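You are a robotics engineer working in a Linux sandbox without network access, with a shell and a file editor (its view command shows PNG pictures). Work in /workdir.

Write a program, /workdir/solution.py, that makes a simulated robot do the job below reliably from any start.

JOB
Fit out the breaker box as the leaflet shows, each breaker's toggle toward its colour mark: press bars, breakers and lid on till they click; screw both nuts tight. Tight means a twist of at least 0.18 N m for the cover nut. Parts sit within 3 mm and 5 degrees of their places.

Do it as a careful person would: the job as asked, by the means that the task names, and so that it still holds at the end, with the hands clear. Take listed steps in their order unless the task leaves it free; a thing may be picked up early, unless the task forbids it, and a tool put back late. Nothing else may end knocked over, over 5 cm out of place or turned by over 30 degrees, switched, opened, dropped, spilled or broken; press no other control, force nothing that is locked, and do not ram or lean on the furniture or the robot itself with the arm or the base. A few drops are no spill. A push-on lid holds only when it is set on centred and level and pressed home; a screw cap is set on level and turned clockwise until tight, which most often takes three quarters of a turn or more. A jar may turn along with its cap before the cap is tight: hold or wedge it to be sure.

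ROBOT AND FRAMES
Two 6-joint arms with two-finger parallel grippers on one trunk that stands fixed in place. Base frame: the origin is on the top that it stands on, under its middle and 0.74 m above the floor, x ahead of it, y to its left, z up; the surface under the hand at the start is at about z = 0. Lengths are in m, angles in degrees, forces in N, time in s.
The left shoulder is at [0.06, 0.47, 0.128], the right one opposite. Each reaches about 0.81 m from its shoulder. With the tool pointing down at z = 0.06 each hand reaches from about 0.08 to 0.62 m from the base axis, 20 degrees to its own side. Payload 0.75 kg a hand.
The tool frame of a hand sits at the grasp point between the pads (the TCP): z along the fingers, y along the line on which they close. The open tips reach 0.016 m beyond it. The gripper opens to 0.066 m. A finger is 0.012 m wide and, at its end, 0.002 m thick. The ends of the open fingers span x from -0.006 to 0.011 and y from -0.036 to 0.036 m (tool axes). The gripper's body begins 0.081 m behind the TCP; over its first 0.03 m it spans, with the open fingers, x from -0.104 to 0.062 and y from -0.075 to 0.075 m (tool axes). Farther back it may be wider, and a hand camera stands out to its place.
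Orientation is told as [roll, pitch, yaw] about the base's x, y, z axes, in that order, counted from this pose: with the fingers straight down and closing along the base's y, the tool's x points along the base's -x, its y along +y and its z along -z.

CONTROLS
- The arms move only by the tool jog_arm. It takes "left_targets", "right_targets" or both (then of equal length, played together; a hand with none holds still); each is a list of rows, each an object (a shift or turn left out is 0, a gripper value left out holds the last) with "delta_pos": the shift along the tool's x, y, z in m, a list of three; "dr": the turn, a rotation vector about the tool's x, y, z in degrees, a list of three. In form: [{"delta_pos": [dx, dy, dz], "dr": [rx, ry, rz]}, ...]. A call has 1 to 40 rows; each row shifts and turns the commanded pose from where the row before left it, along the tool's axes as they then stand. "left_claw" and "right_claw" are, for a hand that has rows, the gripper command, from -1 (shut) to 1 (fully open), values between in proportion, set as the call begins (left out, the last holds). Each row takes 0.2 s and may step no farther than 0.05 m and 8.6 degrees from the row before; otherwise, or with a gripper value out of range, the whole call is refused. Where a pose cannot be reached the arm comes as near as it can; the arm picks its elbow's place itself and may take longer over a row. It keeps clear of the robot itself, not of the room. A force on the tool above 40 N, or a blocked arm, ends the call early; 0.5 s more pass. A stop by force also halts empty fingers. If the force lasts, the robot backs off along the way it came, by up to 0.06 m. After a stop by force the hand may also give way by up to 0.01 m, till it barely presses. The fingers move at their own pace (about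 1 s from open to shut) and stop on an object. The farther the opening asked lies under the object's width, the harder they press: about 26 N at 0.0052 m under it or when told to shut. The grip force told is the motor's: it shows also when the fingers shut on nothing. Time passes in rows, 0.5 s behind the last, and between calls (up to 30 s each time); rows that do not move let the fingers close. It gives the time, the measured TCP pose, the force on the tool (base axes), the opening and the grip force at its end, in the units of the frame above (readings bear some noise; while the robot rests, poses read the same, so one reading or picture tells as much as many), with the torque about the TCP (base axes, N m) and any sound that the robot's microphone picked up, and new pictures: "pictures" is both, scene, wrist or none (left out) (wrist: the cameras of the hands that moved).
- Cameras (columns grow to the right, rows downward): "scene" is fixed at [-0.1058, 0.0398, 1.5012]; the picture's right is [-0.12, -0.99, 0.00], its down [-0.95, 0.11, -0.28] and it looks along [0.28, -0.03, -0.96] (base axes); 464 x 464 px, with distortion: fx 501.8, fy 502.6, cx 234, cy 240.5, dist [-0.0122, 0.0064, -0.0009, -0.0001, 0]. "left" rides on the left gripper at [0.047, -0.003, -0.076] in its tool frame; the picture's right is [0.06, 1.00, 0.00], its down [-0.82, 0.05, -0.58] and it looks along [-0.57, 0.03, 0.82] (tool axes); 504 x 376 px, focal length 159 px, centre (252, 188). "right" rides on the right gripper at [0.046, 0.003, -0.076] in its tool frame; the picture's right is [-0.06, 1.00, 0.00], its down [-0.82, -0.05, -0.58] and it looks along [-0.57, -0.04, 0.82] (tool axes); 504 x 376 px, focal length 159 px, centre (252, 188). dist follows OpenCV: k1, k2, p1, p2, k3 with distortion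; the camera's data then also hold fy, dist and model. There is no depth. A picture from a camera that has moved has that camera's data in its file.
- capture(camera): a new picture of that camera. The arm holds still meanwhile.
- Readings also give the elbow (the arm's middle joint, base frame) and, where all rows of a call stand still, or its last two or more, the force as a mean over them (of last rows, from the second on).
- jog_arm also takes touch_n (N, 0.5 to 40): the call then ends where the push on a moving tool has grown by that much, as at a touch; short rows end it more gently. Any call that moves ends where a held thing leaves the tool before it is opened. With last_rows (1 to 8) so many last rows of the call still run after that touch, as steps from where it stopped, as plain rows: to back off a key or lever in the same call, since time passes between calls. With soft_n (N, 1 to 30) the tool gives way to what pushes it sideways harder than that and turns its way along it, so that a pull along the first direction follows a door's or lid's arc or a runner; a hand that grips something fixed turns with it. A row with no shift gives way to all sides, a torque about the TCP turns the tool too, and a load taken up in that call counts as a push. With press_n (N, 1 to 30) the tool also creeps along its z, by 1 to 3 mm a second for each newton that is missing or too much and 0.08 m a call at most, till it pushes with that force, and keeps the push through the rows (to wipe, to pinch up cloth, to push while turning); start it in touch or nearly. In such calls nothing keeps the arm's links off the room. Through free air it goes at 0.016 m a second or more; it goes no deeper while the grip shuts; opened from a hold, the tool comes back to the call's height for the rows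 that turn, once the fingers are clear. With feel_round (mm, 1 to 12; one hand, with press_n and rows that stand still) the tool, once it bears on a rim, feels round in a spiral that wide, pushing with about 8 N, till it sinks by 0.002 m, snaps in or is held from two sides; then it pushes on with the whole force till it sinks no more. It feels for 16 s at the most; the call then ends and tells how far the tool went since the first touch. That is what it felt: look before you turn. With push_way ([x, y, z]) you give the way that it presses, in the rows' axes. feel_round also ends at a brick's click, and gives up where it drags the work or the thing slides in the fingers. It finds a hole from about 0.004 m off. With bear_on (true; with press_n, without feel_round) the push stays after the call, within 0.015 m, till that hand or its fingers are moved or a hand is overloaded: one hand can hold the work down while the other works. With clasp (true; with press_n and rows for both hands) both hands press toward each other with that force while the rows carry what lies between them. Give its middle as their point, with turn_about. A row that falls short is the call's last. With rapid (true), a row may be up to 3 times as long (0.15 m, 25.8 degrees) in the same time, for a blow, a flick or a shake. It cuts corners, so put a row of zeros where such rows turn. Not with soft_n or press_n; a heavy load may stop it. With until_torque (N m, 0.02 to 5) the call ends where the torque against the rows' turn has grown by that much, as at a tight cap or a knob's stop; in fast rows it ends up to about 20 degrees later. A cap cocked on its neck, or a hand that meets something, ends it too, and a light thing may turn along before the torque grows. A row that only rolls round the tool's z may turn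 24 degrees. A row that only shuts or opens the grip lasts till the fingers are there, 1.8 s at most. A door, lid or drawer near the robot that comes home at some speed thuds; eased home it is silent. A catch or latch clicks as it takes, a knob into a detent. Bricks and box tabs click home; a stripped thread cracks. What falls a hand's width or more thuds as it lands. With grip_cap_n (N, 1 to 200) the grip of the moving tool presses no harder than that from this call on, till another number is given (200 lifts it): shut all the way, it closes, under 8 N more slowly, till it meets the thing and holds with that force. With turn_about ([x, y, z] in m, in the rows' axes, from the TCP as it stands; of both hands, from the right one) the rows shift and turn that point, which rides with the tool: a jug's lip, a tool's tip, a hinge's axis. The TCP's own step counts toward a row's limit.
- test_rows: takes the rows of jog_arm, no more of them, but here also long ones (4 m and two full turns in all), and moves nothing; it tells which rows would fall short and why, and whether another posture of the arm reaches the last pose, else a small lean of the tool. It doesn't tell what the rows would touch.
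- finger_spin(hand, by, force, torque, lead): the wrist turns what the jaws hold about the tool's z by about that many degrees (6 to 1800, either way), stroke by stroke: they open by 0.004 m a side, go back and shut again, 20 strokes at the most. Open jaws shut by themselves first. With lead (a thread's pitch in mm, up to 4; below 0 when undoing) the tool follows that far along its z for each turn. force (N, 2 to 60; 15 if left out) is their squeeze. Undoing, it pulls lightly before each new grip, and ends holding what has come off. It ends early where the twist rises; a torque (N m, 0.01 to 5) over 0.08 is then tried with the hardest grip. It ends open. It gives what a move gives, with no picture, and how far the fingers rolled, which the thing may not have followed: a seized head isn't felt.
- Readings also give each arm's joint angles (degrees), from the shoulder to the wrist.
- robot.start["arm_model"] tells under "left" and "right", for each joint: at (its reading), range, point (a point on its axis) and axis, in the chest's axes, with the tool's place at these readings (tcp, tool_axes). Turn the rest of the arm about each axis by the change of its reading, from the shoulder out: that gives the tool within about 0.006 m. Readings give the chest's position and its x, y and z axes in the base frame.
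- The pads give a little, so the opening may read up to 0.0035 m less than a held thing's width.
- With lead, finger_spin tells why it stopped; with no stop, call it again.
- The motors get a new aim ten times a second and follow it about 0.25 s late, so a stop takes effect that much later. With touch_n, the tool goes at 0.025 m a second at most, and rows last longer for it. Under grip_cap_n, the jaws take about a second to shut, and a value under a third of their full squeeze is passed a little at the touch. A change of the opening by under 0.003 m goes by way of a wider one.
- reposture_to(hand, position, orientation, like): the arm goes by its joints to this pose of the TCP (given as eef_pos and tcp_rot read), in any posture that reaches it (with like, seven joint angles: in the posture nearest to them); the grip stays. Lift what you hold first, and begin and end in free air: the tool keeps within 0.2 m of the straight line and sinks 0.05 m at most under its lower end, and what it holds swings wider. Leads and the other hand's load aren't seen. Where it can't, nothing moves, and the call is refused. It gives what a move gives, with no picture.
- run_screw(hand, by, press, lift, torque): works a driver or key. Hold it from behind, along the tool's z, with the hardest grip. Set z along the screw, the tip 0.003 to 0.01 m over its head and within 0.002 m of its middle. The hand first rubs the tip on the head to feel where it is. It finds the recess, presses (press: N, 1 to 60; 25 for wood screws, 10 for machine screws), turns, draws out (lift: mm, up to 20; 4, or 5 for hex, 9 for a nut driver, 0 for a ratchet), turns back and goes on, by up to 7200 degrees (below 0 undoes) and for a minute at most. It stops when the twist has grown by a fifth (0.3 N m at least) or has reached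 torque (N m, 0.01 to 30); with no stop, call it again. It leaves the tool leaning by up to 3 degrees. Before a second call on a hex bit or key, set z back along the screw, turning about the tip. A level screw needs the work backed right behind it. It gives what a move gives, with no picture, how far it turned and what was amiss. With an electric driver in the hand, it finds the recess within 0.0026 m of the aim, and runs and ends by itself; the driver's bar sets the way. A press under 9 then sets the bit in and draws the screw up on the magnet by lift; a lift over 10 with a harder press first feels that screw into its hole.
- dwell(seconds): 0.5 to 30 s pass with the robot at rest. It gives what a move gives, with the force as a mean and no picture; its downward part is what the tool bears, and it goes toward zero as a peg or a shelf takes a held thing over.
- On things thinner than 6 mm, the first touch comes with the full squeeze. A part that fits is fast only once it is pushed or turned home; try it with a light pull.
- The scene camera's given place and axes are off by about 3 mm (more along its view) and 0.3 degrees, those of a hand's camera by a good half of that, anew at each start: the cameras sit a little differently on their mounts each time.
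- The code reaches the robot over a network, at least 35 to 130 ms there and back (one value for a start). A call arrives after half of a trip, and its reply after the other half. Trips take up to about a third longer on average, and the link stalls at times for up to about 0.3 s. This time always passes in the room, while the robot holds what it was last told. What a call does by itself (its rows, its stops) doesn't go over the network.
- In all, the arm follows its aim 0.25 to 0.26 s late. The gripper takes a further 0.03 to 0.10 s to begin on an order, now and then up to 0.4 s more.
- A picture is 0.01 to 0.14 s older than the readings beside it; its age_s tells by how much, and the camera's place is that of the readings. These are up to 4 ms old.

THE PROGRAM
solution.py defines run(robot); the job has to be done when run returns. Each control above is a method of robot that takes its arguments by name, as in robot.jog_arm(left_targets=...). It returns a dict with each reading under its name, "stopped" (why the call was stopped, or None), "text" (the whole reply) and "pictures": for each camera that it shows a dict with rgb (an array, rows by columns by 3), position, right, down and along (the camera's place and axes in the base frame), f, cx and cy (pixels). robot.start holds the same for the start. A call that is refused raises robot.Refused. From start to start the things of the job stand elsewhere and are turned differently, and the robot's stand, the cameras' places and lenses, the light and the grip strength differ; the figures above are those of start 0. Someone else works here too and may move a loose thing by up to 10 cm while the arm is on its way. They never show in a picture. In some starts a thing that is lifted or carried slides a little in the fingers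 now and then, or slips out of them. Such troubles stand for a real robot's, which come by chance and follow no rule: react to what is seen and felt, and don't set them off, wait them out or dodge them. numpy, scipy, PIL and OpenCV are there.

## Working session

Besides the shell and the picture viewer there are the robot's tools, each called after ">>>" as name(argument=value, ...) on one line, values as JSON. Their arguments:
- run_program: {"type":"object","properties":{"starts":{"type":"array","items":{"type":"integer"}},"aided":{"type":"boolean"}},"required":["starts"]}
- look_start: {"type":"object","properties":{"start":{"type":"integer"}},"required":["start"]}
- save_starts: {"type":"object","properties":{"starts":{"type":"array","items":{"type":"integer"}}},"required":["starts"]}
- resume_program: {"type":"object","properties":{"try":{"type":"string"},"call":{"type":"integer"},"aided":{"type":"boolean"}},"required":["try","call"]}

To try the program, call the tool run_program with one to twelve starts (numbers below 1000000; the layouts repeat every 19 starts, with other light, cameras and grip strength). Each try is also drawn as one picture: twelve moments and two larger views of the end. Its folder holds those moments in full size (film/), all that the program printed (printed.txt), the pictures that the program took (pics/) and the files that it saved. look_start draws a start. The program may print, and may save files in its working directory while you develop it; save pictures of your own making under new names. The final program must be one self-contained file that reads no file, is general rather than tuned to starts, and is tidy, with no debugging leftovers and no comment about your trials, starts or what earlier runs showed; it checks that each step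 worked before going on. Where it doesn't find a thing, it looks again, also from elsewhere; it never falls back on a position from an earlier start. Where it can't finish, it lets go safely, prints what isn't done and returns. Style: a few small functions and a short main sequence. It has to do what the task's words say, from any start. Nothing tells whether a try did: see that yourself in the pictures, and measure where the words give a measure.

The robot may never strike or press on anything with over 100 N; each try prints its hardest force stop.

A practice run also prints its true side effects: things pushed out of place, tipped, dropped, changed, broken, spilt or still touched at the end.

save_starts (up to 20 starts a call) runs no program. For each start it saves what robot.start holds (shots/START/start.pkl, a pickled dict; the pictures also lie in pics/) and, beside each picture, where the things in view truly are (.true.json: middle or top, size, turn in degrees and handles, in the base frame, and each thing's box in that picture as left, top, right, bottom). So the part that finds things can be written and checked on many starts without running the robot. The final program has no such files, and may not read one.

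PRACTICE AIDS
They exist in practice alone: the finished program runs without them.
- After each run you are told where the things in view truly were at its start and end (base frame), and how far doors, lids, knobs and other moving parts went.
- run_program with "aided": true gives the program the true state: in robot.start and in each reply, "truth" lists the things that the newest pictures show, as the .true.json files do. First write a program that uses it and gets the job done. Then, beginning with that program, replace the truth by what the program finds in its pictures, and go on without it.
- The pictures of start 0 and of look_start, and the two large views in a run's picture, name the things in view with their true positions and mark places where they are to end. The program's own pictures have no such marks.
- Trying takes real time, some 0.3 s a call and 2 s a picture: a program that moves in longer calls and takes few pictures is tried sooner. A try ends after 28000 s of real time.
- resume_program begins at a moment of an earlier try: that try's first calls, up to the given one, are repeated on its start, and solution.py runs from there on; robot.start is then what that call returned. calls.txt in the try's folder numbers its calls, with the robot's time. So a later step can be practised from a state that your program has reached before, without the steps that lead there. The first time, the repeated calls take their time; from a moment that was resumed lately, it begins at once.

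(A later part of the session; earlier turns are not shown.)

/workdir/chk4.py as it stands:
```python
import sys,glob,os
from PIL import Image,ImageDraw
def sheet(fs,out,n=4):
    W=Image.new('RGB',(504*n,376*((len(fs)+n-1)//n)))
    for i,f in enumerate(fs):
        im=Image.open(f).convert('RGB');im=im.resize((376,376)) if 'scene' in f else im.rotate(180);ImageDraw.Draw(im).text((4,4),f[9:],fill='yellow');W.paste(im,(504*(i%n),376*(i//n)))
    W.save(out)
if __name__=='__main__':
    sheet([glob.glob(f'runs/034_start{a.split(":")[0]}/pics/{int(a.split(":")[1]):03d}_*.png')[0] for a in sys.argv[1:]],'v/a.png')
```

>>> run_program(starts=[169,188,153,154,155,156,157,158,159,160,161,162], aided=false)

```text
start 169: the program ran to its end; ended at 1358 s after 577 calls; force stops 0; side effects: none; picture: runs/037_start169/film.png
truly, at the start (base frame, m): busbar comb middle [0.51, 0.075, 0.024], turned -90.0 degrees; breaker box cover middle [0.424, 0.504, 0.045], turned 94.0 degrees; earth terminal bar middle [0.589, -0.194, 0.006], turned -124.0 degrees; neutral terminal bar middle [0.516, 0.243, 0.021], turned 30.0 degrees; main breaker block middle [0.283, -0.428, 0.018], turned -79.0 degrees; twenty amp breaker middle [0.445, -0.14, 0.046], turned -90.0 degrees; ten amp breaker middle [0.3, -0.26, 0.046], turned -90.0 degrees; sixteen amp breaker middle [0.3, -0.14, 0.046], turned -90.0 degrees; sixteen amp breaker middle [0.445, -0.26, 0.046], turned -90.0 degrees; twenty amp breaker middle [0.3, -0.32, 0.046], turned -90.0 degrees; ten amp breaker middle [0.445, -0.2, 0.046], turned -90.0 degrees; sixteen amp breaker middle [0.3, -0.2, 0.046], turned -90.0 degrees; cover nut middle [0.246, 0.273, 0.019], turned -24.0 degrees; cover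 nut middle [0.217, -0.235, 0.019], turned 124.0 degrees; window lid middle [0.375, 0.287, 0.021], turned 0.0 degrees; breaker box back middle [0.315, 0.075, 0.052], turned -90.0 degrees
truly, at the end (base frame, m): busbar comb middle [0.51, 0.075, 0.024], turned -90.0 degrees; breaker box cover middle [0.424, 0.504, 0.045], turned 94.0 degrees; earth terminal bar middle [0.607, -0.165, 0.006], turned -123.0 degrees; neutral terminal bar middle [0.516, 0.243, 0.021], turned 30.0 degrees; main breaker block middle [0.283, -0.428, 0.018], turned -79.0 degrees; twenty amp breaker middle [0.445, -0.14, 0.046], turned -90.0 degrees; ten amp breaker middle [0.3, -0.26, 0.046], turned -90.0 degrees; sixteen amp breaker middle [0.3, -0.14, 0.046], turned -90.0 degrees; sixteen amp breaker middle [0.445, -0.26, 0.046], turned -90.0 degrees; twenty amp breaker middle [0.3, -0.32, 0.046], turned -90.0 degrees; ten amp breaker middle [0.445, -0.2, 0.046], turned -90.0 degrees; sixteen amp breaker middle [0.3, -0.2, 0.046], turned -90.0 degrees; cover nut middle [0.246, 0.273, 0.019], turned -24.0 degrees; cover nut middle [0.217, -0.235, 0.019], turned 124.0 degrees; window lid middle [0.375, 0.287, 0.021], turned 0.0 degrees; breaker box back middle [0.315, 0.075, 0.052], turned -90.0 degrees
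Mishap: the earth bar is not where it was.
Mishap: the earth bar is no longer held as it was.
Mishap: there is no way to take the earth bar to its place.
Mishap: there is no way to take the earth bar to its place.
Mishap: the earth bar is not where it was.
Mishap: there is no way to take the earth bar to its place.
Mishap: there is no way to take the earth bar to its place.
Mishap: there is no way to take the earth bar to its place.
Mishap: there is no way to take the earth bar to its place.
Mishap: there is no way to take the earth bar to its place.
Mishap: the earth bar is not where it was.
Mishap: there is no way to take the earth bar to its place.
Stopped: the earth bar could not be fitted. Not done: earth bar, neutral bar, main block, blue breaker, red breaker, yellow breaker, yellow breaker, blue breaker, red breaker, yellow breaker, comb, cover, nut, nut, lid.

start 188: the program ran to its end; ended at 2093 s after 1291 calls; force stops 0; side effects: none; picture: runs/037_start188/film.png
truly, at the start (base frame, m): busbar comb middle [0.51, 0.075, 0.024], turned -90.0 degrees; breaker box cover middle [0.424, 0.504, 0.045], turned 94.0 degrees; earth terminal bar middle [0.589, -0.194, 0.006], turned -124.0 degrees; neutral terminal bar middle [0.516, 0.243, 0.021], turned 30.0 degrees; main breaker block middle [0.283, -0.428, 0.018], turned -79.0 degrees; twenty amp breaker middle [0.445, -0.14, 0.046], turned -90.0 degrees; ten amp breaker middle [0.3, -0.26, 0.046], turned -90.0 degrees; sixteen amp breaker middle [0.3, -0.14, 0.046], turned -90.0 degrees; sixteen amp breaker middle [0.445, -0.26, 0.046], turned -90.0 degrees; twenty amp breaker middle [0.3, -0.32, 0.046], turned -90.0 degrees; ten amp breaker middle [0.445, -0.2, 0.046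], turned -90.0 degrees; sixteen amp breaker middle [0.3, -0.2, 0.046], turned -90.0 degrees; cover nut middle [0.246, 0.273, 0.019], turned -24.0 degrees; cover nut middle [0.217, -0.235, 0.019], turned 124.0 degrees; window lid middle [0.375, 0.287, 0.021], turned 0.0 degrees; breaker box back middle [0.315, 0.075, 0.052], turned -90.0 degrees
truly, at the end (base frame, m): breaker box cover middle [0.314, 0.074, 0.059], turned -90.0 degrees; main breaker block middle [0.314, 0.138, 0.054], turned -90.0 degrees; twenty amp breaker middle [0.314, 0.038, 0.054], turned -90.0 degrees; ten amp breaker middle [0.314, 0.092, 0.054], turned -90.0 degrees; sixteen amp breaker middle [0.314, 0.001, 0.054], turned -91.0 degrees; sixteen amp breaker middle [0.314, 0.074, 0.054], turned -90.0 degrees; twenty amp breaker middle [0.314, 0.111, 0.054], turned -90.0 degrees; ten amp breaker middle [0.314, 0.02, 0.054], turned -90.0 degrees; sixteen amp breaker middle [0.314, 0.056, 0.054], turned -90.0 degrees; cover nut middle [0.314, 0.199, 0.09], turned 103.0 degrees; cover nut middle [0.314, -0.051, 0.09], turned -163.0 degrees; window lid middle [0.314, 0.074, 0.099], turned -90.0 degrees; breaker box back middle [0.314, 0.074, 0.052], turned -90.0 degrees; breaker box work board middle [0.375, 0.075, 0.01], turned -90.0 degrees
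Mishap: the earth bar is not where it was.
Mishap: the earth bar is not where it was.

start 153: the program ran to its end; ended at 1025 s after 663 calls; force stops 0; side effects: none; picture: runs/037_start153/film.png
truly, at the start (base frame, m): busbar comb middle [0.51, -0.075, 0.024], turned -90.0 degrees; breaker box cover middle [0.302, 0.326, 0.045], turned 27.0 degrees; earth terminal bar middle [0.453, -0.103, 0.021], turned -134.0 degrees; neutral terminal bar middle [0.482, -0.029, 0.021], turned -78.0 degrees; main breaker block middle [0.335, -0.622, 0.037], turned 48.0 degrees; twenty amp breaker middle [0.445, -0.29, 0.046], turned -90.0 degrees; ten amp breaker middle [0.3, -0.41, 0.046], turned -90.0 degrees; sixteen amp breaker middle [0.3, -0.29, 0.046], turned -90.0 degrees; sixteen amp breaker middle [0.445, -0.41, 0.046], turned -90.0 degrees; twenty amp breaker middle [0.3, -0.47, 0.046], turned -90.0 degrees; ten amp breaker middle [0.445, -0.35, 0.046], turned -90.0 degrees; sixteen amp breaker middle [0.3, -0.35, 0.046], turned -90.0 degrees; cover nut middle [0.494, 0.131, 0.019], turned 61.0 degrees; cover nut middle [0.47, -0.25, 0.019], turned 132.0 degrees; window lid middle [0.375, 0.137, 0.021], turned 0.0 degrees; breaker box back middle [0.315, -0.075, 0.052], turned -90.0 degrees
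truly, at the end (base frame, m): breaker box cover middle [0.314, -0.074, 0.059], turned 90.0 degrees; main breaker block middle [0.314, -0.011, 0.054], turned -90.0 degrees; twenty amp breaker middle [0.314, -0.111, 0.054], turned -90.0 degrees; ten amp breaker middle [0.314, -0.129, 0.054], turned -90.0 degrees; sixteen amp breaker middle [0.314, -0.147, 0.054], turned -90.0 degrees; sixteen amp breaker middle [0.314, -0.093, 0.054], turned -90.0 degrees; twenty amp breaker middle [0.314, -0.038, 0.054], turned -90.0 degrees; ten amp breaker middle [0.314, -0.056, 0.054], turned -90.0 degrees; sixteen amp breaker middle [0.314, -0.075, 0.054], turned -90.0 degrees; cover nut middle [0.314, 0.05, 0.09], turned -160.0 degrees; cover nut middle [0.314, -0.2, 0.09], turned -106.0 degrees; window lid middle [0.314, -0.074, 0.099], turned 90.0 degrees; breaker box back middle [0.314, -0.075, 0.052], turned -90.0 degrees; breaker box work board middle [0.374, -0.074, 0.01], turned -90.0 degrees

start 154: the program ran to its end; ended at 1137 s after 685 calls; force stops 0; side effects: none; picture: runs/037_start154/film.png
truly, at the start (base frame, m): busbar comb middle [0.51, 0.025, 0.024], turned -90.0 degrees; breaker box cover middle [0.362, 0.44, 0.045], turned 177.0 degrees; earth terminal bar middle [0.482, -0.043, 0.021], turned 92.0 degrees; neutral terminal bar middle [0.532, 0.156, 0.021], turned -18.0 degrees; main breaker block middle [0.504, -0.408, 0.046], turned -43.0 degrees; twenty amp breaker middle [0.445, -0.19, 0.046], turned -90.0 degrees; ten amp breaker middle [0.3, -0.31, 0.046], turned -90.0 degrees; sixteen amp breaker middle [0.3, -0.19, 0.046], turned -90.0 degrees; sixteen amp breaker middle [0.445, -0.31, 0.046], turned -90.0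 degrees; twenty amp breaker middle [0.3, -0.37, 0.046], turned -90.0 degrees; ten amp breaker middle [0.445, -0.25, 0.046], turned -90.0 degrees; sixteen amp breaker middle [0.3, -0.25, 0.046], turned -90.0 degrees; cover nut middle [0.507, 0.203, 0.019], turned -90.0 degrees; cover nut middle [0.48, -0.149, 0.019], turned 41.0 degrees; window lid middle [0.375, 0.237, 0.021], turned 0.0 degrees; breaker box back middle [0.315, 0.025, 0.052], turned -90.0 degrees
truly, at the end (base frame, m): breaker box cover middle [0.313, 0.024, 0.059], turned 90.0 degrees; main breaker block middle [0.314, 0.087, 0.054], turned -90.0 degrees; twenty amp breaker middle [0.314, -0.013, 0.054], turned -90.0 degrees; ten amp breaker middle [0.314, -0.031, 0.054], turned -90.0 degrees; sixteen amp breaker middle [0.314, -0.049, 0.054], turned -90.0 degrees; sixteen amp breaker middle [0.314, 0.006, 0.054], turned -90.0 degrees; twenty amp breaker middle [0.314, 0.06, 0.054], turned -90.0 degrees; ten amp breaker middle [0.314, 0.042, 0.054], turned -90.0 degrees; sixteen amp breaker middle [0.314, 0.024, 0.054], turned -90.0 degrees; cover nut middle [0.314, 0.149, 0.09], turned -112.0 degrees; cover nut middle [0.314, -0.101, 0.09], turned -37.0 degrees; window lid middle [0.313, 0.024, 0.099], turned -90.0 degrees; breaker box back middle [0.314, 0.024, 0.052], turned -90.0 degrees; breaker box work board middle [0.374, 0.024, 0.01], turned -90.0 degrees

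start 155: the program ran to its end; ended at 1058 s after 631 calls; force stops 0; side effects: none; picture: runs/037_start155/film.png
truly, at the start (base frame, m): busbar comb middle [0.51, 0.025, 0.024], turned -90.0 degrees; breaker box cover middle [0.369, 0.443, 0.045], turned -139.0 degrees; earth terminal bar middle [0.546, -0.241, 0.021], turned -22.0 degrees; neutral terminal bar middle [0.474, 0.15, 0.021], turned 83.0 degrees; main breaker block middle [0.202, -0.282, 0.046], turned 0.0 degrees; twenty amp breaker middle [0.445, -0.19, 0.046], turned -90.0 degrees; ten amp breaker middle [0.3, -0.31, 0.046], turned -90.0 degrees; sixteen amp breaker middle [0.3, -0.19, 0.046], turned -90.0 degrees; sixteen amp breaker middle [0.445, -0.31, 0.046], turned -90.0 degrees; twenty amp breaker middle [0.3, -0.37, 0.046], turned -90.0 degrees; ten amp breaker middle [0.445, -0.25, 0.046], turned -90.0 degrees; sixteen amp breaker middle [0.3, -0.25, 0.046], turned -90.0 degrees; cover nut middle [0.521, 0.229, 0.019], turned 174.0 degrees; cover nut middle [0.535, -0.351, 0.019], turned 43.0 degrees; window lid middle [0.375, 0.237, 0.021], turned 0.0 degrees; breaker box back middle [0.315, 0.025, 0.052], turned -90.0 degrees
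truly, at the end (base frame, m): breaker box cover middle [0.314, 0.024, 0.059], turned 90.0 degrees; main breaker block middle [0.314, 0.089, 0.054], turned -90.0 degrees; twenty amp breaker middle [0.314, -0.012, 0.054], turned -90.0 degrees; ten amp breaker middle [0.314, 0.043, 0.054], turned -90.0 degrees; sixteen amp breaker middle [0.314, 0.007, 0.054], turned -90.0 degrees; sixteen amp breaker middle [0.314, 0.025, 0.054], turned -90.0 degrees; twenty amp breaker middle [0.314, 0.061, 0.054], turned -90.0 degrees; ten amp breaker middle [0.314, -0.03, 0.054], turned -90.0 degrees; sixteen amp breaker middle [0.314, -0.048, 0.054], turned -90.0 degrees; cover nut middle [0.314, 0.15, 0.09], turned 119.0 degrees; cover nut middle [0.314, -0.1, 0.09], turned 148.0 degrees; window lid middle [0.314, 0.024, 0.099], turned -90.0 degrees; breaker box back middle [0.314, 0.025, 0.052], turned -90.0 degrees
Mishap: the nut is not where it was.

start 156: the program ran to its end; ended at 1410 s after 853 calls; force stops 0; side effects: none; picture: runs/037_start156/film.png
truly, at the start (base frame, m): busbar comb middle [0.46, 0.075, 0.024], turned -90.0 degrees; breaker box cover middle [0.356, 0.519, 0.045], turned 5.0 degrees; earth terminal bar middle [0.523, -0.198, 0.017], turned -31.0 degrees; neutral terminal bar middle [0.439, 0.289, 0.021], turned -61.0 degrees; main breaker block middle [0.347, -0.415, 0.042], turned -15.0 degrees; twenty amp breaker middle [0.395, -0.14, 0.046], turned -90.0 degrees; ten amp breaker middle [0.25, -0.26, 0.046], turned -90.0 degrees; sixteen amp breaker middle [0.25, -0.14, 0.046], turned -90.0 degrees; sixteen amp breaker middle [0.395, -0.26, 0.046], turned -90.0 degrees; twenty amp breaker middle [0.25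, -0.32, 0.046], turned -90.0 degrees; ten amp breaker middle [0.395, -0.2, 0.046], turned -90.0 degrees; sixteen amp breaker middle [0.25, -0.2, 0.046], turned -90.0 degrees; cover nut middle [0.468, 0.192, 0.019], turned -125.0 degrees; cover nut middle [0.382, 0.18, 0.019], turned -152.0 degrees; window lid middle [0.287, 0.303, 0.021], turned -180.0 degrees; breaker box back middle [0.265, 0.075, 0.052], turned -90.0 degrees
truly, at the end (base frame, m): breaker box cover middle [0.264, 0.074, 0.059], turned -90.0 degrees; main breaker block middle [0.264, 0.138, 0.054], turned -90.0 degrees; twenty amp breaker middle [0.264, 0.038, 0.054], turned -90.0 degrees; ten amp breaker middle [0.264, 0.02, 0.054], turned -90.0 degrees; sixteen amp breaker middle [0.264, 0.002, 0.054], turned -90.0 degrees; sixteen amp breaker middle [0.264, 0.056, 0.054], turned -90.0 degrees; twenty amp breaker middle [0.264, 0.111, 0.054], turned -90.0 degrees; ten amp breaker middle [0.264, 0.093, 0.054], turned -90.0 degrees; sixteen amp breaker middle [0.264, 0.074, 0.054], turned -90.0 degrees; cover nut middle [0.264, -0.051, 0.09], turned -176.0 degrees; cover nut middle [0.264, 0.199, 0.09], turned -114.0 degrees; window lid middle [0.264, 0.074, 0.099], turned 90.0 degrees; breaker box back middle [0.264, 0.074, 0.052], turned -90.0 degrees; breaker box work board middle [0.324, 0.074, 0.01], turned -90.0 degrees
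Mishap: the blue breaker is no longer held as it was.

start 157: the program ran to its end; ended at 1045 s after 658 calls; force stops 0; side effects: none; picture: runs/037_start157/film.png
truly, at the start (base frame, m): busbar comb middle [0.46, 0.075, 0.024], turned -90.0 degrees; breaker box cover middle [0.428, 0.459, 0.044], turned -4.0 degrees; earth terminal bar middle [0.427, -0.101, 0.021], turned -174.0 degrees; neutral terminal bar middle [0.406, -0.051, 0.021], turned 107.0 degrees; main breaker block middle [0.264, -0.47, 0.037], turned -92.0 degrees; twenty amp breaker middle [0.395, -0.14, 0.046], turned -90.0 degrees; ten amp breaker middle [0.25, -0.26, 0.046], turned -90.0 degrees; sixteen amp breaker middle [0.25, -0.14, 0.046], turned -90.0 degrees; sixteen amp breaker middle [0.395, -0.26, 0.046], turned -90.0 degrees; twenty amp breaker middle [0.25, -0.32, 0.046], turned -90.0 degrees; ten amp breaker middle [0.395, -0.2, 0.046], turned -90.0 degrees; sixteen amp breaker middle [0.25, -0.2, 0.046], turned -90.0 degrees; cover nut middle [0.494, 0.004, 0.019], turned -24.0 degrees; cover nut middle [0.474, -0.157, 0.019], turned 18.0 degrees; window lid middle [0.325, 0.287, 0.021], turned 0.0 degrees; breaker box work board middle [0.325, 0.075, 0.01], turned -90.0 degrees
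truly, at the end (base frame, m): breaker box cover middle [0.262, 0.074, 0.059], turned -90.0 degrees; main breaker block middle [0.262, 0.138, 0.054], turned -89.0 degrees; twenty amp breaker middle [0.262, 0.111, 0.054], turned -90.0 degrees; ten amp breaker middle [0.262, 0.02, 0.054], turned -90.0 degrees; sixteen amp breaker middle [0.262, 0.002, 0.054], turned -90.0 degrees; sixteen amp breaker middle [0.262, 0.056, 0.054], turned -90.0 degrees; twenty amp breaker middle [0.262, 0.038, 0.054], turned -90.0 degrees; ten amp breaker middle [0.262, 0.093, 0.054], turned -90.0 degrees; sixteen amp breaker middle [0.262, 0.075, 0.054], turned -90.0 degrees; cover nut middle [0.262, 0.2, 0.09], turned 46.0 degrees; cover nut middle [0.262, -0.05, 0.09], turned -23.0 degrees; window lid middle [0.262, 0.074, 0.099], turned -90.0 degrees; breaker box back middle [0.262, 0.075, 0.052], turned -90.0 degrees; breaker box work board middle [0.323, 0.075, 0.01], turned -90.0 degrees

start 158: the program ran to its end; ended at 1179 s after 730 calls; force stops 0; side effects: none; picture: runs/037_start158/film.png
truly, at the start (base frame, m): busbar comb middle [0.46, 0.075, 0.024], turned -90.0 degrees; breaker box cover middle [0.349, 0.523, 0.045], turned 73.0 degrees; earth terminal bar middle [0.396, 0.016, 0.021], turned -70.0 degrees; neutral terminal bar middle [0.457, 0.255, 0.021], turned 152.0 degrees; main breaker block middle [0.217, -0.459, 0.037], turned 51.0 degrees; twenty amp breaker middle [0.395, -0.14, 0.046], turned -90.0 degrees; ten amp breaker middle [0.25, -0.26, 0.046], turned -90.0 degrees; sixteen amp breaker middle [0.25, -0.14, 0.046], turned -90.0 degrees; sixteen amp breaker middle [0.395, -0.26, 0.046], turned -90.0 degrees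; twenty amp breaker middle [0.25, -0.32, 0.046], turned -90.0 degrees; ten amp breaker middle [0.395, -0.2, 0.046], turned -90.0 degrees; sixteen amp breaker middle [0.25, -0.2, 0.046], turned -90.0 degrees; cover nut middle [0.396, 0.213, 0.019], turned 110.0 degrees; cover nut middle [0.481, -0.225, 0.019], turned 54.0 degrees; window lid middle [0.325, 0.287, 0.021], turned 0.0 degrees; breaker box back middle [0.265, 0.075, 0.052], turned -90.0 degrees
truly, at the end (base frame, m): breaker box cover middle [0.263, 0.075, 0.059], turned 90.0 degrees; main breaker block middle [0.263, 0.138, 0.054], turned -90.0 degrees; twenty amp breaker middle [0.263, 0.038, 0.054], turned -90.0 degrees; ten amp breaker middle [0.263, 0.092, 0.054], turned -90.0 degrees; sixteen amp breaker middle [0.263, 0.001, 0.054], turned -90.0 degrees; sixteen amp breaker middle [0.263, 0.074, 0.054], turned -90.0 degrees; twenty amp breaker middle [0.263, 0.111, 0.054], turned -90.0 degrees; ten amp breaker middle [0.263, 0.02, 0.054], turned -90.0 degrees; sixteen amp breaker middle [0.263, 0.056, 0.054], turned -90.0 degrees; cover nut middle [0.263, 0.199, 0.09], turned -166.0 degrees; cover nut middle [0.263, -0.051, 0.09], turned -84.0 degrees; window lid middle [0.263, 0.075, 0.099], turned -90.0 degrees; breaker box back middle [0.263, 0.074, 0.052], turned -90.0 degrees; breaker box work board middle [0.324, 0.075, 0.01], turned -90.0 degrees

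start 159: the program ran to its end; ended at 932 s after 568 calls; force stops 0; side effects: none; picture: runs/037_start159/film.png
truly, at the start (base frame, m): busbar comb middle [0.51, 0.025, 0.024], turned -90.0 degrees; breaker box cover middle [0.315, 0.447, 0.045], turned 84.0 degrees; earth terminal bar middle [0.439, -0.038, 0.021], turned -95.0 degrees; neutral terminal bar middle [0.481, 0.061, 0.021], turned -84.0 degrees; main breaker block middle [0.277, -0.444, 0.043], turned -179.0 degrees; twenty amp breaker middle [0.445, -0.19, 0.046], turned -90.0 degrees; ten amp breaker middle [0.3, -0.31, 0.046], turned -90.0 degrees; sixteen amp breaker middle [0.3, -0.19, 0.046], turned -90.0 degrees; sixteen amp breaker middle [0.445, -0.31, 0.046], turned -90.0 degrees; twenty amp breaker middle [0.3, -0.37, 0.046], turned -90.0 degrees; ten amp breaker middle [0.445, -0.25, 0.046], turned -90.0 degrees; sixteen amp breaker middle [0.3, -0.25, 0.046], turned -90.0 degrees; cover nut middle [0.533, 0.139, 0.019], turned -14.0 degrees; cover nut middle [0.593, -0.255, 0.01], turned -35.0 degrees; window lid middle [0.472, 0.273, 0.021], turned -94.0 degrees; breaker box back middle [0.315, 0.025, 0.052], turned -90.0 degrees
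truly, at the end (base frame, m): breaker box cover middle [0.313, 0.026, 0.059], turned -90.0 degrees; main breaker block middle [0.314, 0.089, 0.054], turned -90.0 degrees; twenty amp breaker middle [0.314, -0.011, 0.054], turned -90.0 degrees; ten amp breaker middle [0.314, 0.044, 0.054], turned -90.0 degrees; sixteen amp breaker middle [0.314, -0.047, 0.054], turned -90.0 degrees; sixteen amp breaker middle [0.314, 0.026, 0.054], turned -89.0 degrees; twenty amp breaker middle [0.314, 0.062, 0.054], turned -90.0 degrees; ten amp breaker middle [0.314, -0.029, 0.054], turned -90.0 degrees; sixteen amp breaker middle [0.314, 0.008, 0.054], turned -90.0 degrees; cover nut middle [0.314, 0.151, 0.09], turned -49.0 degrees; cover nut middle [0.314, -0.099, 0.09], turned 156.0 degrees; window lid middle [0.313, 0.026, 0.099], turned -90.0 degrees; breaker box back middle [0.314, 0.026, 0.052], turned -90.0 degrees; breaker box work board middle [0.374, 0.026, 0.01], turned -90.0 degrees

start 160: the program ran to its end; ended at 1240 s after 743 calls; force stops 0; side effects: none; picture: runs/037_start160/film.png
truly, at the start (base frame, m): busbar comb middle [0.46, 0.075, 0.024], turned -90.0 degrees; breaker box cover middle [0.336, 0.469, 0.049], turned 167.0 degrees; earth terminal bar middle [0.457, 0.331, 0.021], turned -129.0 degrees; neutral terminal bar middle [0.476, 0.256, 0.021], turned -25.0 degrees; main breaker block middle [0.154, -0.174, 0.046], turned -178.0 degrees; twenty amp breaker middle [0.395, -0.14, 0.046], turned -90.0 degrees; ten amp breaker middle [0.25, -0.26, 0.046], turned -90.0 degrees; sixteen amp breaker middle [0.25, -0.14, 0.046], turned -90.0 degrees; sixteen amp breaker middle [0.395, -0.26, 0.046], turned -90.0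 degrees; twenty amp breaker middle [0.25, -0.32, 0.046], turned -90.0 degrees; ten amp breaker middle [0.395, -0.2, 0.046], turned -90.0 degrees; sixteen amp breaker middle [0.25, -0.2, 0.046], turned -90.0 degrees; cover nut middle [0.39, 0.207, 0.019], turned 179.0 degrees; cover nut middle [0.478, -0.266, 0.019], turned 79.0 degrees; window lid middle [0.316, 0.307, 0.021], turned -154.0 degrees; breaker box work board middle [0.325, 0.075, 0.01], turned -90.0 degrees
truly, at the end (base frame, m): breaker box cover middle [0.263, 0.074, 0.059], turned 90.0 degrees; main breaker block middle [0.263, 0.138, 0.054], turned -90.0 degrees; twenty amp breaker middle [0.263, 0.038, 0.054], turned -90.0 degrees; ten amp breaker middle [0.263, 0.02, 0.054], turned -90.0 degrees; sixteen amp breaker middle [0.263, 0.002, 0.054], turned -90.0 degrees; sixteen amp breaker middle [0.263, 0.056, 0.054], turned -90.0 degrees; twenty amp breaker middle [0.263, 0.111, 0.054], turned -90.0 degrees; ten amp breaker middle [0.263, 0.093, 0.054], turned -90.0 degrees; sixteen amp breaker middle [0.263, 0.074, 0.054], turned -90.0 degrees; cover nut middle [0.263, 0.199, 0.09], turned 12.0 degrees; cover nut middle [0.263, -0.051, 0.09], turned 63.0 degrees; window lid middle [0.263, 0.074, 0.099], turned -90.0 degrees; breaker box back middle [0.263, 0.074, 0.052], turned -90.0 degrees; breaker box work board middle [0.324, 0.075, 0.01], turned -90.0 degrees

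start 161: the program ran to its end; ended at 977 s after 607 calls; force stops 0; side effects: none; picture: runs/037_start161/film.png
truly, at the start (base frame, m): busbar comb middle [0.46, -0.025, 0.024], turned -90.0 degrees; breaker box cover middle [0.341, 0.365, 0.045], turned -15.0 degrees; earth terminal bar middle [0.417, -0.001, 0.021], turned -151.0 degrees; neutral terminal bar middle [0.349, -0.21, 0.021], turned -178.0 degrees; main breaker block middle [0.155, -0.322, 0.046], turned 27.0 degrees; twenty amp breaker middle [0.395, -0.24, 0.046], turned -90.0 degrees; ten amp breaker middle [0.25, -0.36, 0.046], turned -90.0 degrees; sixteen amp breaker middle [0.25, -0.24, 0.046], turned -90.0 degrees; sixteen amp breaker middle [0.395, -0.36, 0.046], turned -90.0 degrees; twenty amp breaker middle [0.25, -0.42, 0.046], turned -90.0 degrees; ten amp breaker middle [0.395, -0.3, 0.046], turned -90.0 degrees; sixteen amp breaker middle [0.25, -0.3, 0.046], turned -90.0 degrees; cover nut middle [0.207, 0.148, 0.019], turned -11.0 degrees; cover nut middle [0.388, -0.086, 0.019], turned -164.0 degrees; window lid middle [0.325, 0.187, 0.021], turned 0.0 degrees; breaker box back middle [0.265, -0.025, 0.052], turned -90.0 degrees
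truly, at the end (base frame, m): breaker box cover middle [0.263, -0.025, 0.059], turned -90.0 degrees; main breaker block middle [0.263, 0.04, 0.054], turned -90.0 degrees; twenty amp breaker middle [0.263, -0.06, 0.054], turned -90.0 degrees; ten amp breaker middle [0.263, -0.006, 0.054], turned -90.0 degrees; sixteen amp breaker middle [0.263, -0.042, 0.054], turned -90.0 degrees; sixteen amp breaker middle [0.263, -0.097, 0.054], turned -90.0 degrees; twenty amp breaker middle [0.263, 0.012, 0.054], turned -90.0 degrees; ten amp breaker middle [0.263, -0.079, 0.054], turned -90.0 degrees; sixteen amp breaker middle [0.263, -0.024, 0.054], turned -90.0 degrees; cover nut middle [0.263, 0.101, 0.09], turned -28.0 degrees; cover nut middle [0.263, -0.149, 0.09], turned -56.0 degrees; window lid middle [0.263, -0.025, 0.099], turned -90.0 degrees; breaker box back middle [0.263, -0.024, 0.052], turned -90.0 degrees; breaker box work board middle [0.324, -0.024, 0.01], turned -90.0 degrees

start 162: the program ran to its end; ended at 1219 s after 787 calls; force stops 0; side effects: none; picture: runs/037_start162/film.png
truly, at the start (base frame, m): busbar comb middle [0.46, 0.025, 0.024], turned -90.0 degrees; breaker box cover middle [0.396, 0.45, 0.043], turned 175.0 degrees; earth terminal bar middle [0.485, -0.153, 0.021], turned 61.0 degrees; neutral terminal bar middle [0.405, 0.07, 0.021], turned -90.0 degrees; main breaker block middle [0.449, -0.392, 0.046], turned 82.0 degrees; twenty amp breaker middle [0.395, -0.19, 0.046], turned -90.0 degrees; ten amp breaker middle [0.25, -0.31, 0.046], turned -90.0 degrees; sixteen amp breaker middle [0.25, -0.19, 0.046], turned -90.0 degrees; sixteen amp breaker middle [0.395, -0.31, 0.046], turned -90.0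 degrees; twenty amp breaker middle [0.25, -0.37, 0.046], turned -90.0 degrees; ten amp breaker middle [0.395, -0.25, 0.046], turned -90.0 degrees; sixteen amp breaker middle [0.25, -0.25, 0.046], turned -90.0 degrees; cover nut middle [0.203, 0.242, 0.019], turned -22.0 degrees; cover nut middle [0.42, -0.125, 0.019], turned 149.0 degrees; window lid middle [0.325, 0.237, 0.021], turned 0.0 degrees; breaker box work board middle [0.325, 0.025, 0.01], turned -90.0 degrees
truly, at the end (base frame, m): breaker box cover middle [0.263, 0.024, 0.059], turned 90.0 degrees; main breaker block middle [0.264, 0.088, 0.054], turned -90.0 degrees; twenty amp breaker middle [0.264, 0.06, 0.054], turned -91.0 degrees; ten amp breaker middle [0.264, 0.042, 0.054], turned -90.0 degrees; sixteen amp breaker middle [0.264, -0.049, 0.054], turned -91.0 degrees; sixteen amp breaker middle [0.264, 0.024, 0.054], turned -90.0 degrees; twenty amp breaker middle [0.264, -0.012, 0.054], turned -91.0 degrees; ten amp breaker middle [0.264, -0.031, 0.054], turned -91.0 degrees; sixteen amp breaker middle [0.264, 0.006, 0.054], turned -91.0 degrees; cover nut middle [0.265, 0.149, 0.09], turned 88.0 degrees; cover nut middle [0.263, -0.101, 0.09], turned 33.0 degrees; window lid middle [0.263, 0.024, 0.099], turned -90.0 degrees; breaker box back middle [0.264, 0.024, 0.052], turned -90.0 degrees; breaker box work board middle [0.324, 0.024, 0.01], turned -90.0 degrees
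Mishap: the nut is not where it was.
Mishap: the nut is not where it was.
```

```bash
cd /workdir && sed -i 's/034_start/037_start/' chk4.py && ls runs/037_start169/pics | grep png | sort -n | sed 's/_left.png/L/;s/_right.png/R/' | sed -n 34,130p | tr '\n' ' '; sed -n '/^def grips/,/^class Kind/p;/^def stance_cost/,/^$/p' solution.py; cat src/f_plan.py | sed -n 1,45p; grep -n "def stance_cost" -A25 solution.py
```

```text
082L 084L 086L 089L 094L 096L 098L 100L 103L 107R 109R 111R 114R 118R 127R 129R 131R 134R 139R 141R 143R 145R 148R 150R 152R 157R 159R 161R 164R 168R 170R 172R 174R 176R 179R 184R 186R 188R 190R 192R 195R 197R 199R 201R 203R 205R 208R 210R 212R 214R 216R 218R 220R 222R 224R 226R 228R 231R 234L 236L 238L 240L 242L 244L 246L 248L 251L 253L 255L 257L 262L 264L 266L 268L 270L 272L 274L 277L 279L 281L 283L 285L 287L 289L 292L 294L 296L 298L 300L 302L 304L 306L 308L 310L 312L 316R 318R def stance_cost(arm, T, points, bodies, rise):
    """The cost of standing at T among the bodies, and of rising from there."""
    cost = awkwardness(arm, T)
    if cost < np.inf:
        cost += 0.3 * awkwardness(arm, raised(T, rise))
    if cost < np.inf:
        room = clearance(np.r_[place(T, points), elbow_points(arm, raised(T, 0.08))], bodies)
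        cost += np.inf if room < 0.5 * MM else (4 * MM / room) ** 2 + (np.degrees(np.arccos(-0.999999 * T[2, 2])) / 35) ** 2
    return cost

def grips(low, width, spare, yaws=(90,), asides=(0,), cost=0.0, leans=LEANS, frame=HERE):
    return [Grip(low, *way, width, spare, cost, frame) for way in itertools.product(yaws, leans, asides)]


class Kind:


# ---------------------------------------------------------------- room for the hand

def cloud(x, y, z, spacing):
    """Points on the faces of a cuboid given by ranges in mm."""
    axes = [np.linspace(a, b, int(np.ceil((b - a) / spacing)) + 1) for a, b in (x, y, z)]
    grid = np.stack(np.meshgrid(*axes), -1).reshape(-1, 3)
    return MM * grid[((grid == grid.min(0)) | (grid == grid.max(0))).any(1)]


FINGER_POINTS = np.concatenate([cloud((-1 - 20 * k, 10 + 13 * k), (5 * k, 2.5 + 20 * k), (16 - 66 * k,) * 2, 6 + 10 * k)
                                for k in (0, 0.06, 0.12, 0.2, 0.3, 0.42, 0.55, 0.7, 0.85, 1, 1.2)])
HAND_POINTS = np.concatenate([cloud((-22, 26), (-75, 75), (-100, -81), 15), cloud((-104, -30), (-24, 24), (-135, -98), 15),
                              cloud((36, 62), (-12, 12), (-90, -70), 12), cloud((-25, 28), (-32, 32), (-230, -100), 25)])
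BALL = np.r_[np.eye(3), -np.eye(3)]


def hand_points(*gaps):
    fingers = np.concatenate([FINGER_POINTS + [0, gap / 2, 0] for gap in gaps])
    return np.concatenate([fingers, fingers * [1, -1, 1], HAND_POINTS])


def elbow_points(arm, T):
    """Points round the elbow and the bend of the upper arm, with the tool at T."""
    _, upper_arm, elbow, *_ = chain(arm.shoulder, arm.joints(T))
    return np.r_[elbow[:3, 3] + 0.05 * BALL, place(upper_arm, UPPER_ARM[1] * UP) + 0.038 * BALL]


def clearance(points, bodies, enough=0.02):
    """How near the points come to one of the bodies."""
    least, middle = enough, points.mean(0)
    radius = np.linalg.norm(points - middle, axis=1).max() + enough
    for shape, T in bodies:
        back = inv(T)
        centre = place(back, middle)
        if np.linalg.norm(centre - np.clip(centre, shape.low, shape.high)) < radius:
            local = place(back, points)
            local = local[np.all((local > shape.low - enough) & (local < shape.high + enough), 1)]
            if len(local):
                least = min(least, np.maximum.reduceat(local @ shape.normals.T - shape.offsets, shape.firsts, 1).min())
    return least


def awkwardness(arm, T):
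836:def stance_cost(arm, T, points, bodies, rise):
837-    """The cost of standing at T among the bodies, and of rising from there."""
838-    cost = awkwardness(arm, T)
839-    if cost < np.inf:
840-        cost += 0.3 * awkwardness(arm, raised(T, rise))
841-    if cost < np.inf:
842-        room = clearance(np.r_[place(T, points), elbow_points(arm, raised(T, 0.08))], bodies)
843-        cost += np.inf if room < 0.5 * MM else (4 * MM / room) ** 2 + (np.degrees(np.arccos(-0.999999 * T[2, 2])) / 35) ** 2
844-    return cost
845-
846-
847-# ---------------------------------------------------------------- kinds of parts, and the leaflet's steps
848-
849-PAD = MM * np.array([4.5, 0.0, 11.0])  # between the pads, just behind the fingertips, in the tool's frame
850-TIP = MM * np.array([4.5, 0.0, 16.0])  # the end of the shut fingers
851-
852-
853-class Grip:
854-    """The tool's pose in a part's frame; sizes in mm, low being the height of the lowest fingertip."""
855-
856-    def __init__(self, low, yaw, lean, aside, width, spare, cost, frame):
857-        height = low + 5 * np.cos(np.radians(lean)) + 5.5 * abs(np.sin(np.radians(lean)))
858-        self.tool = frame @ turn(z=yaw) @ shift(aside * MM, 0, height * MM) @ turn(y=lean) @ DOWN @ shift(*-PAD)
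859-        self.width, self.opening = width * MM, min(FULL_GAP, (width + 2 * spare) * MM)
860-        self.cost = cost + 0.1 * abs(aside)
861-        self.taking, self.leaving = hand_points(self.opening, self.width), hand_points(self.width + 5 * MM, self.width)
```

>>> save_starts(starts=[169,188])

```text
shots/169: start.pkl, pics/000_scene.true.json, pics/000_right.true.json, pics/000_left.true.json
shots/188: start.pkl, pics/000_scene.true.json, pics/000_right.true.json, pics/000_left.true.json
```

```bash
cd /workdir && python3 chk4.py 169:103 169:107 169:109 169:111 169:114 169:118 169:127 169:129 169:131 169:134 169:139 169:152 169:157 169:159 169:161 169:164; grep -n "^def awkwardness" -A16 solution.py; grep -n "^LEANS" solution.py; sed -n 100,165p runs/037_start169/calls.txt | tr '\n' ';'
```

```text
825:def awkwardness(arm, T):
826-    """0 for a pose that is easy for the arm, infinite for one out of reach."""
827-    stretch = arm.stretch(T)
828-    if stretch > 0.595 or T[2, 2] > -0.55:
829-        return np.inf
830-    q = arm.joints(T)
831-    if (q < JOINT_RANGE[0] + 0.1).any() or (q > JOINT_RANGE[1] - 0.1).any() or q[4] < 0.3 or abs(q[3]) > 1.6:
832-        return np.inf
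833-    return (max(0.0, stretch - 0.55) / 0.03) ** 2 + (max(0.0, abs(q[5]) - 2.4) / 0.4) ** 2
834-
835-
836-def stance_cost(arm, T, points, bodies, rise):
837-    """The cost of standing at T among the bodies, and of rising from there."""
838-    cost = awkwardness(arm, T)
839-    if cost < np.inf:
840-        cost += 0.3 * awkwardness(arm, raised(T, rise))
841-    if cost < np.inf:
864:LEANS = (*range(-50, 51, 5), -105, -90, -75, -60, 60, 75, 90, 105)
100 233.8 s jog_arm;101 235.2 s jog_arm;102 237.0 s jog_arm;103 241.8 s jog_arm;104 241.9 s capture;105 243.9 s jog_arm;106 244.0 s capture;107 246.1 s jog_arm;108 246.2 s capture;109 248.2 s jog_arm;110 248.3 s capture;111 273.6 s jog_arm;112 275.4 s jog_arm;113 278.5 s jog_arm;114 278.6 s capture;115 280.6 s jog_arm;116 280.7 s capture;117 283.5 s jog_arm;118 283.6 s capture;119 285.6 s jog_arm;120 285.8 s capture;121 288.6 s jog_arm;122 288.7 s capture;123 290.7 s jog_arm;124 290.8 s capture;125 293.6 s jog_arm;126 293.8 s capture;127 318.6 s jog_arm;128 320.4 s jog_arm;129 323.0 s jog_arm;130 323.1 s capture;131 325.8 s jog_arm;132 325.8 s capture;133 328.3 s jog_arm;134 328.4 s capture;135 360.3 s jog_arm;136 360.4 s capture;137 362.1 s jog_arm;138 363.9 s jog_arm;139 370.3 s jog_arm;140 370.4 s capture;141 372.5 s jog_arm;142 372.6 s capture;143 374.6 s jog_arm;144 374.7 s capture;145 376.7 s jog_arm;146 376.8 s capture;147 378.9 s jog_arm;148 379.0 s capture;149 381.0 s jog_arm;150 381.1 s capture;151 406.0 s jog_arm;152 407.8 s jog_arm;153 410.6 s jog_arm;154 410.7 s capture;155 412.8 s jog_arm;156 412.9 s capture;157 415.7 s jog_arm;158 415.8 s capture;159 417.8 s jog_arm;160 417.9 s capture;161 420.7 s jog_arm;162 420.8 s capture;163 437.0 s jog_arm;164 437.1 s capture;165 439.8 s jog_arm;
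```

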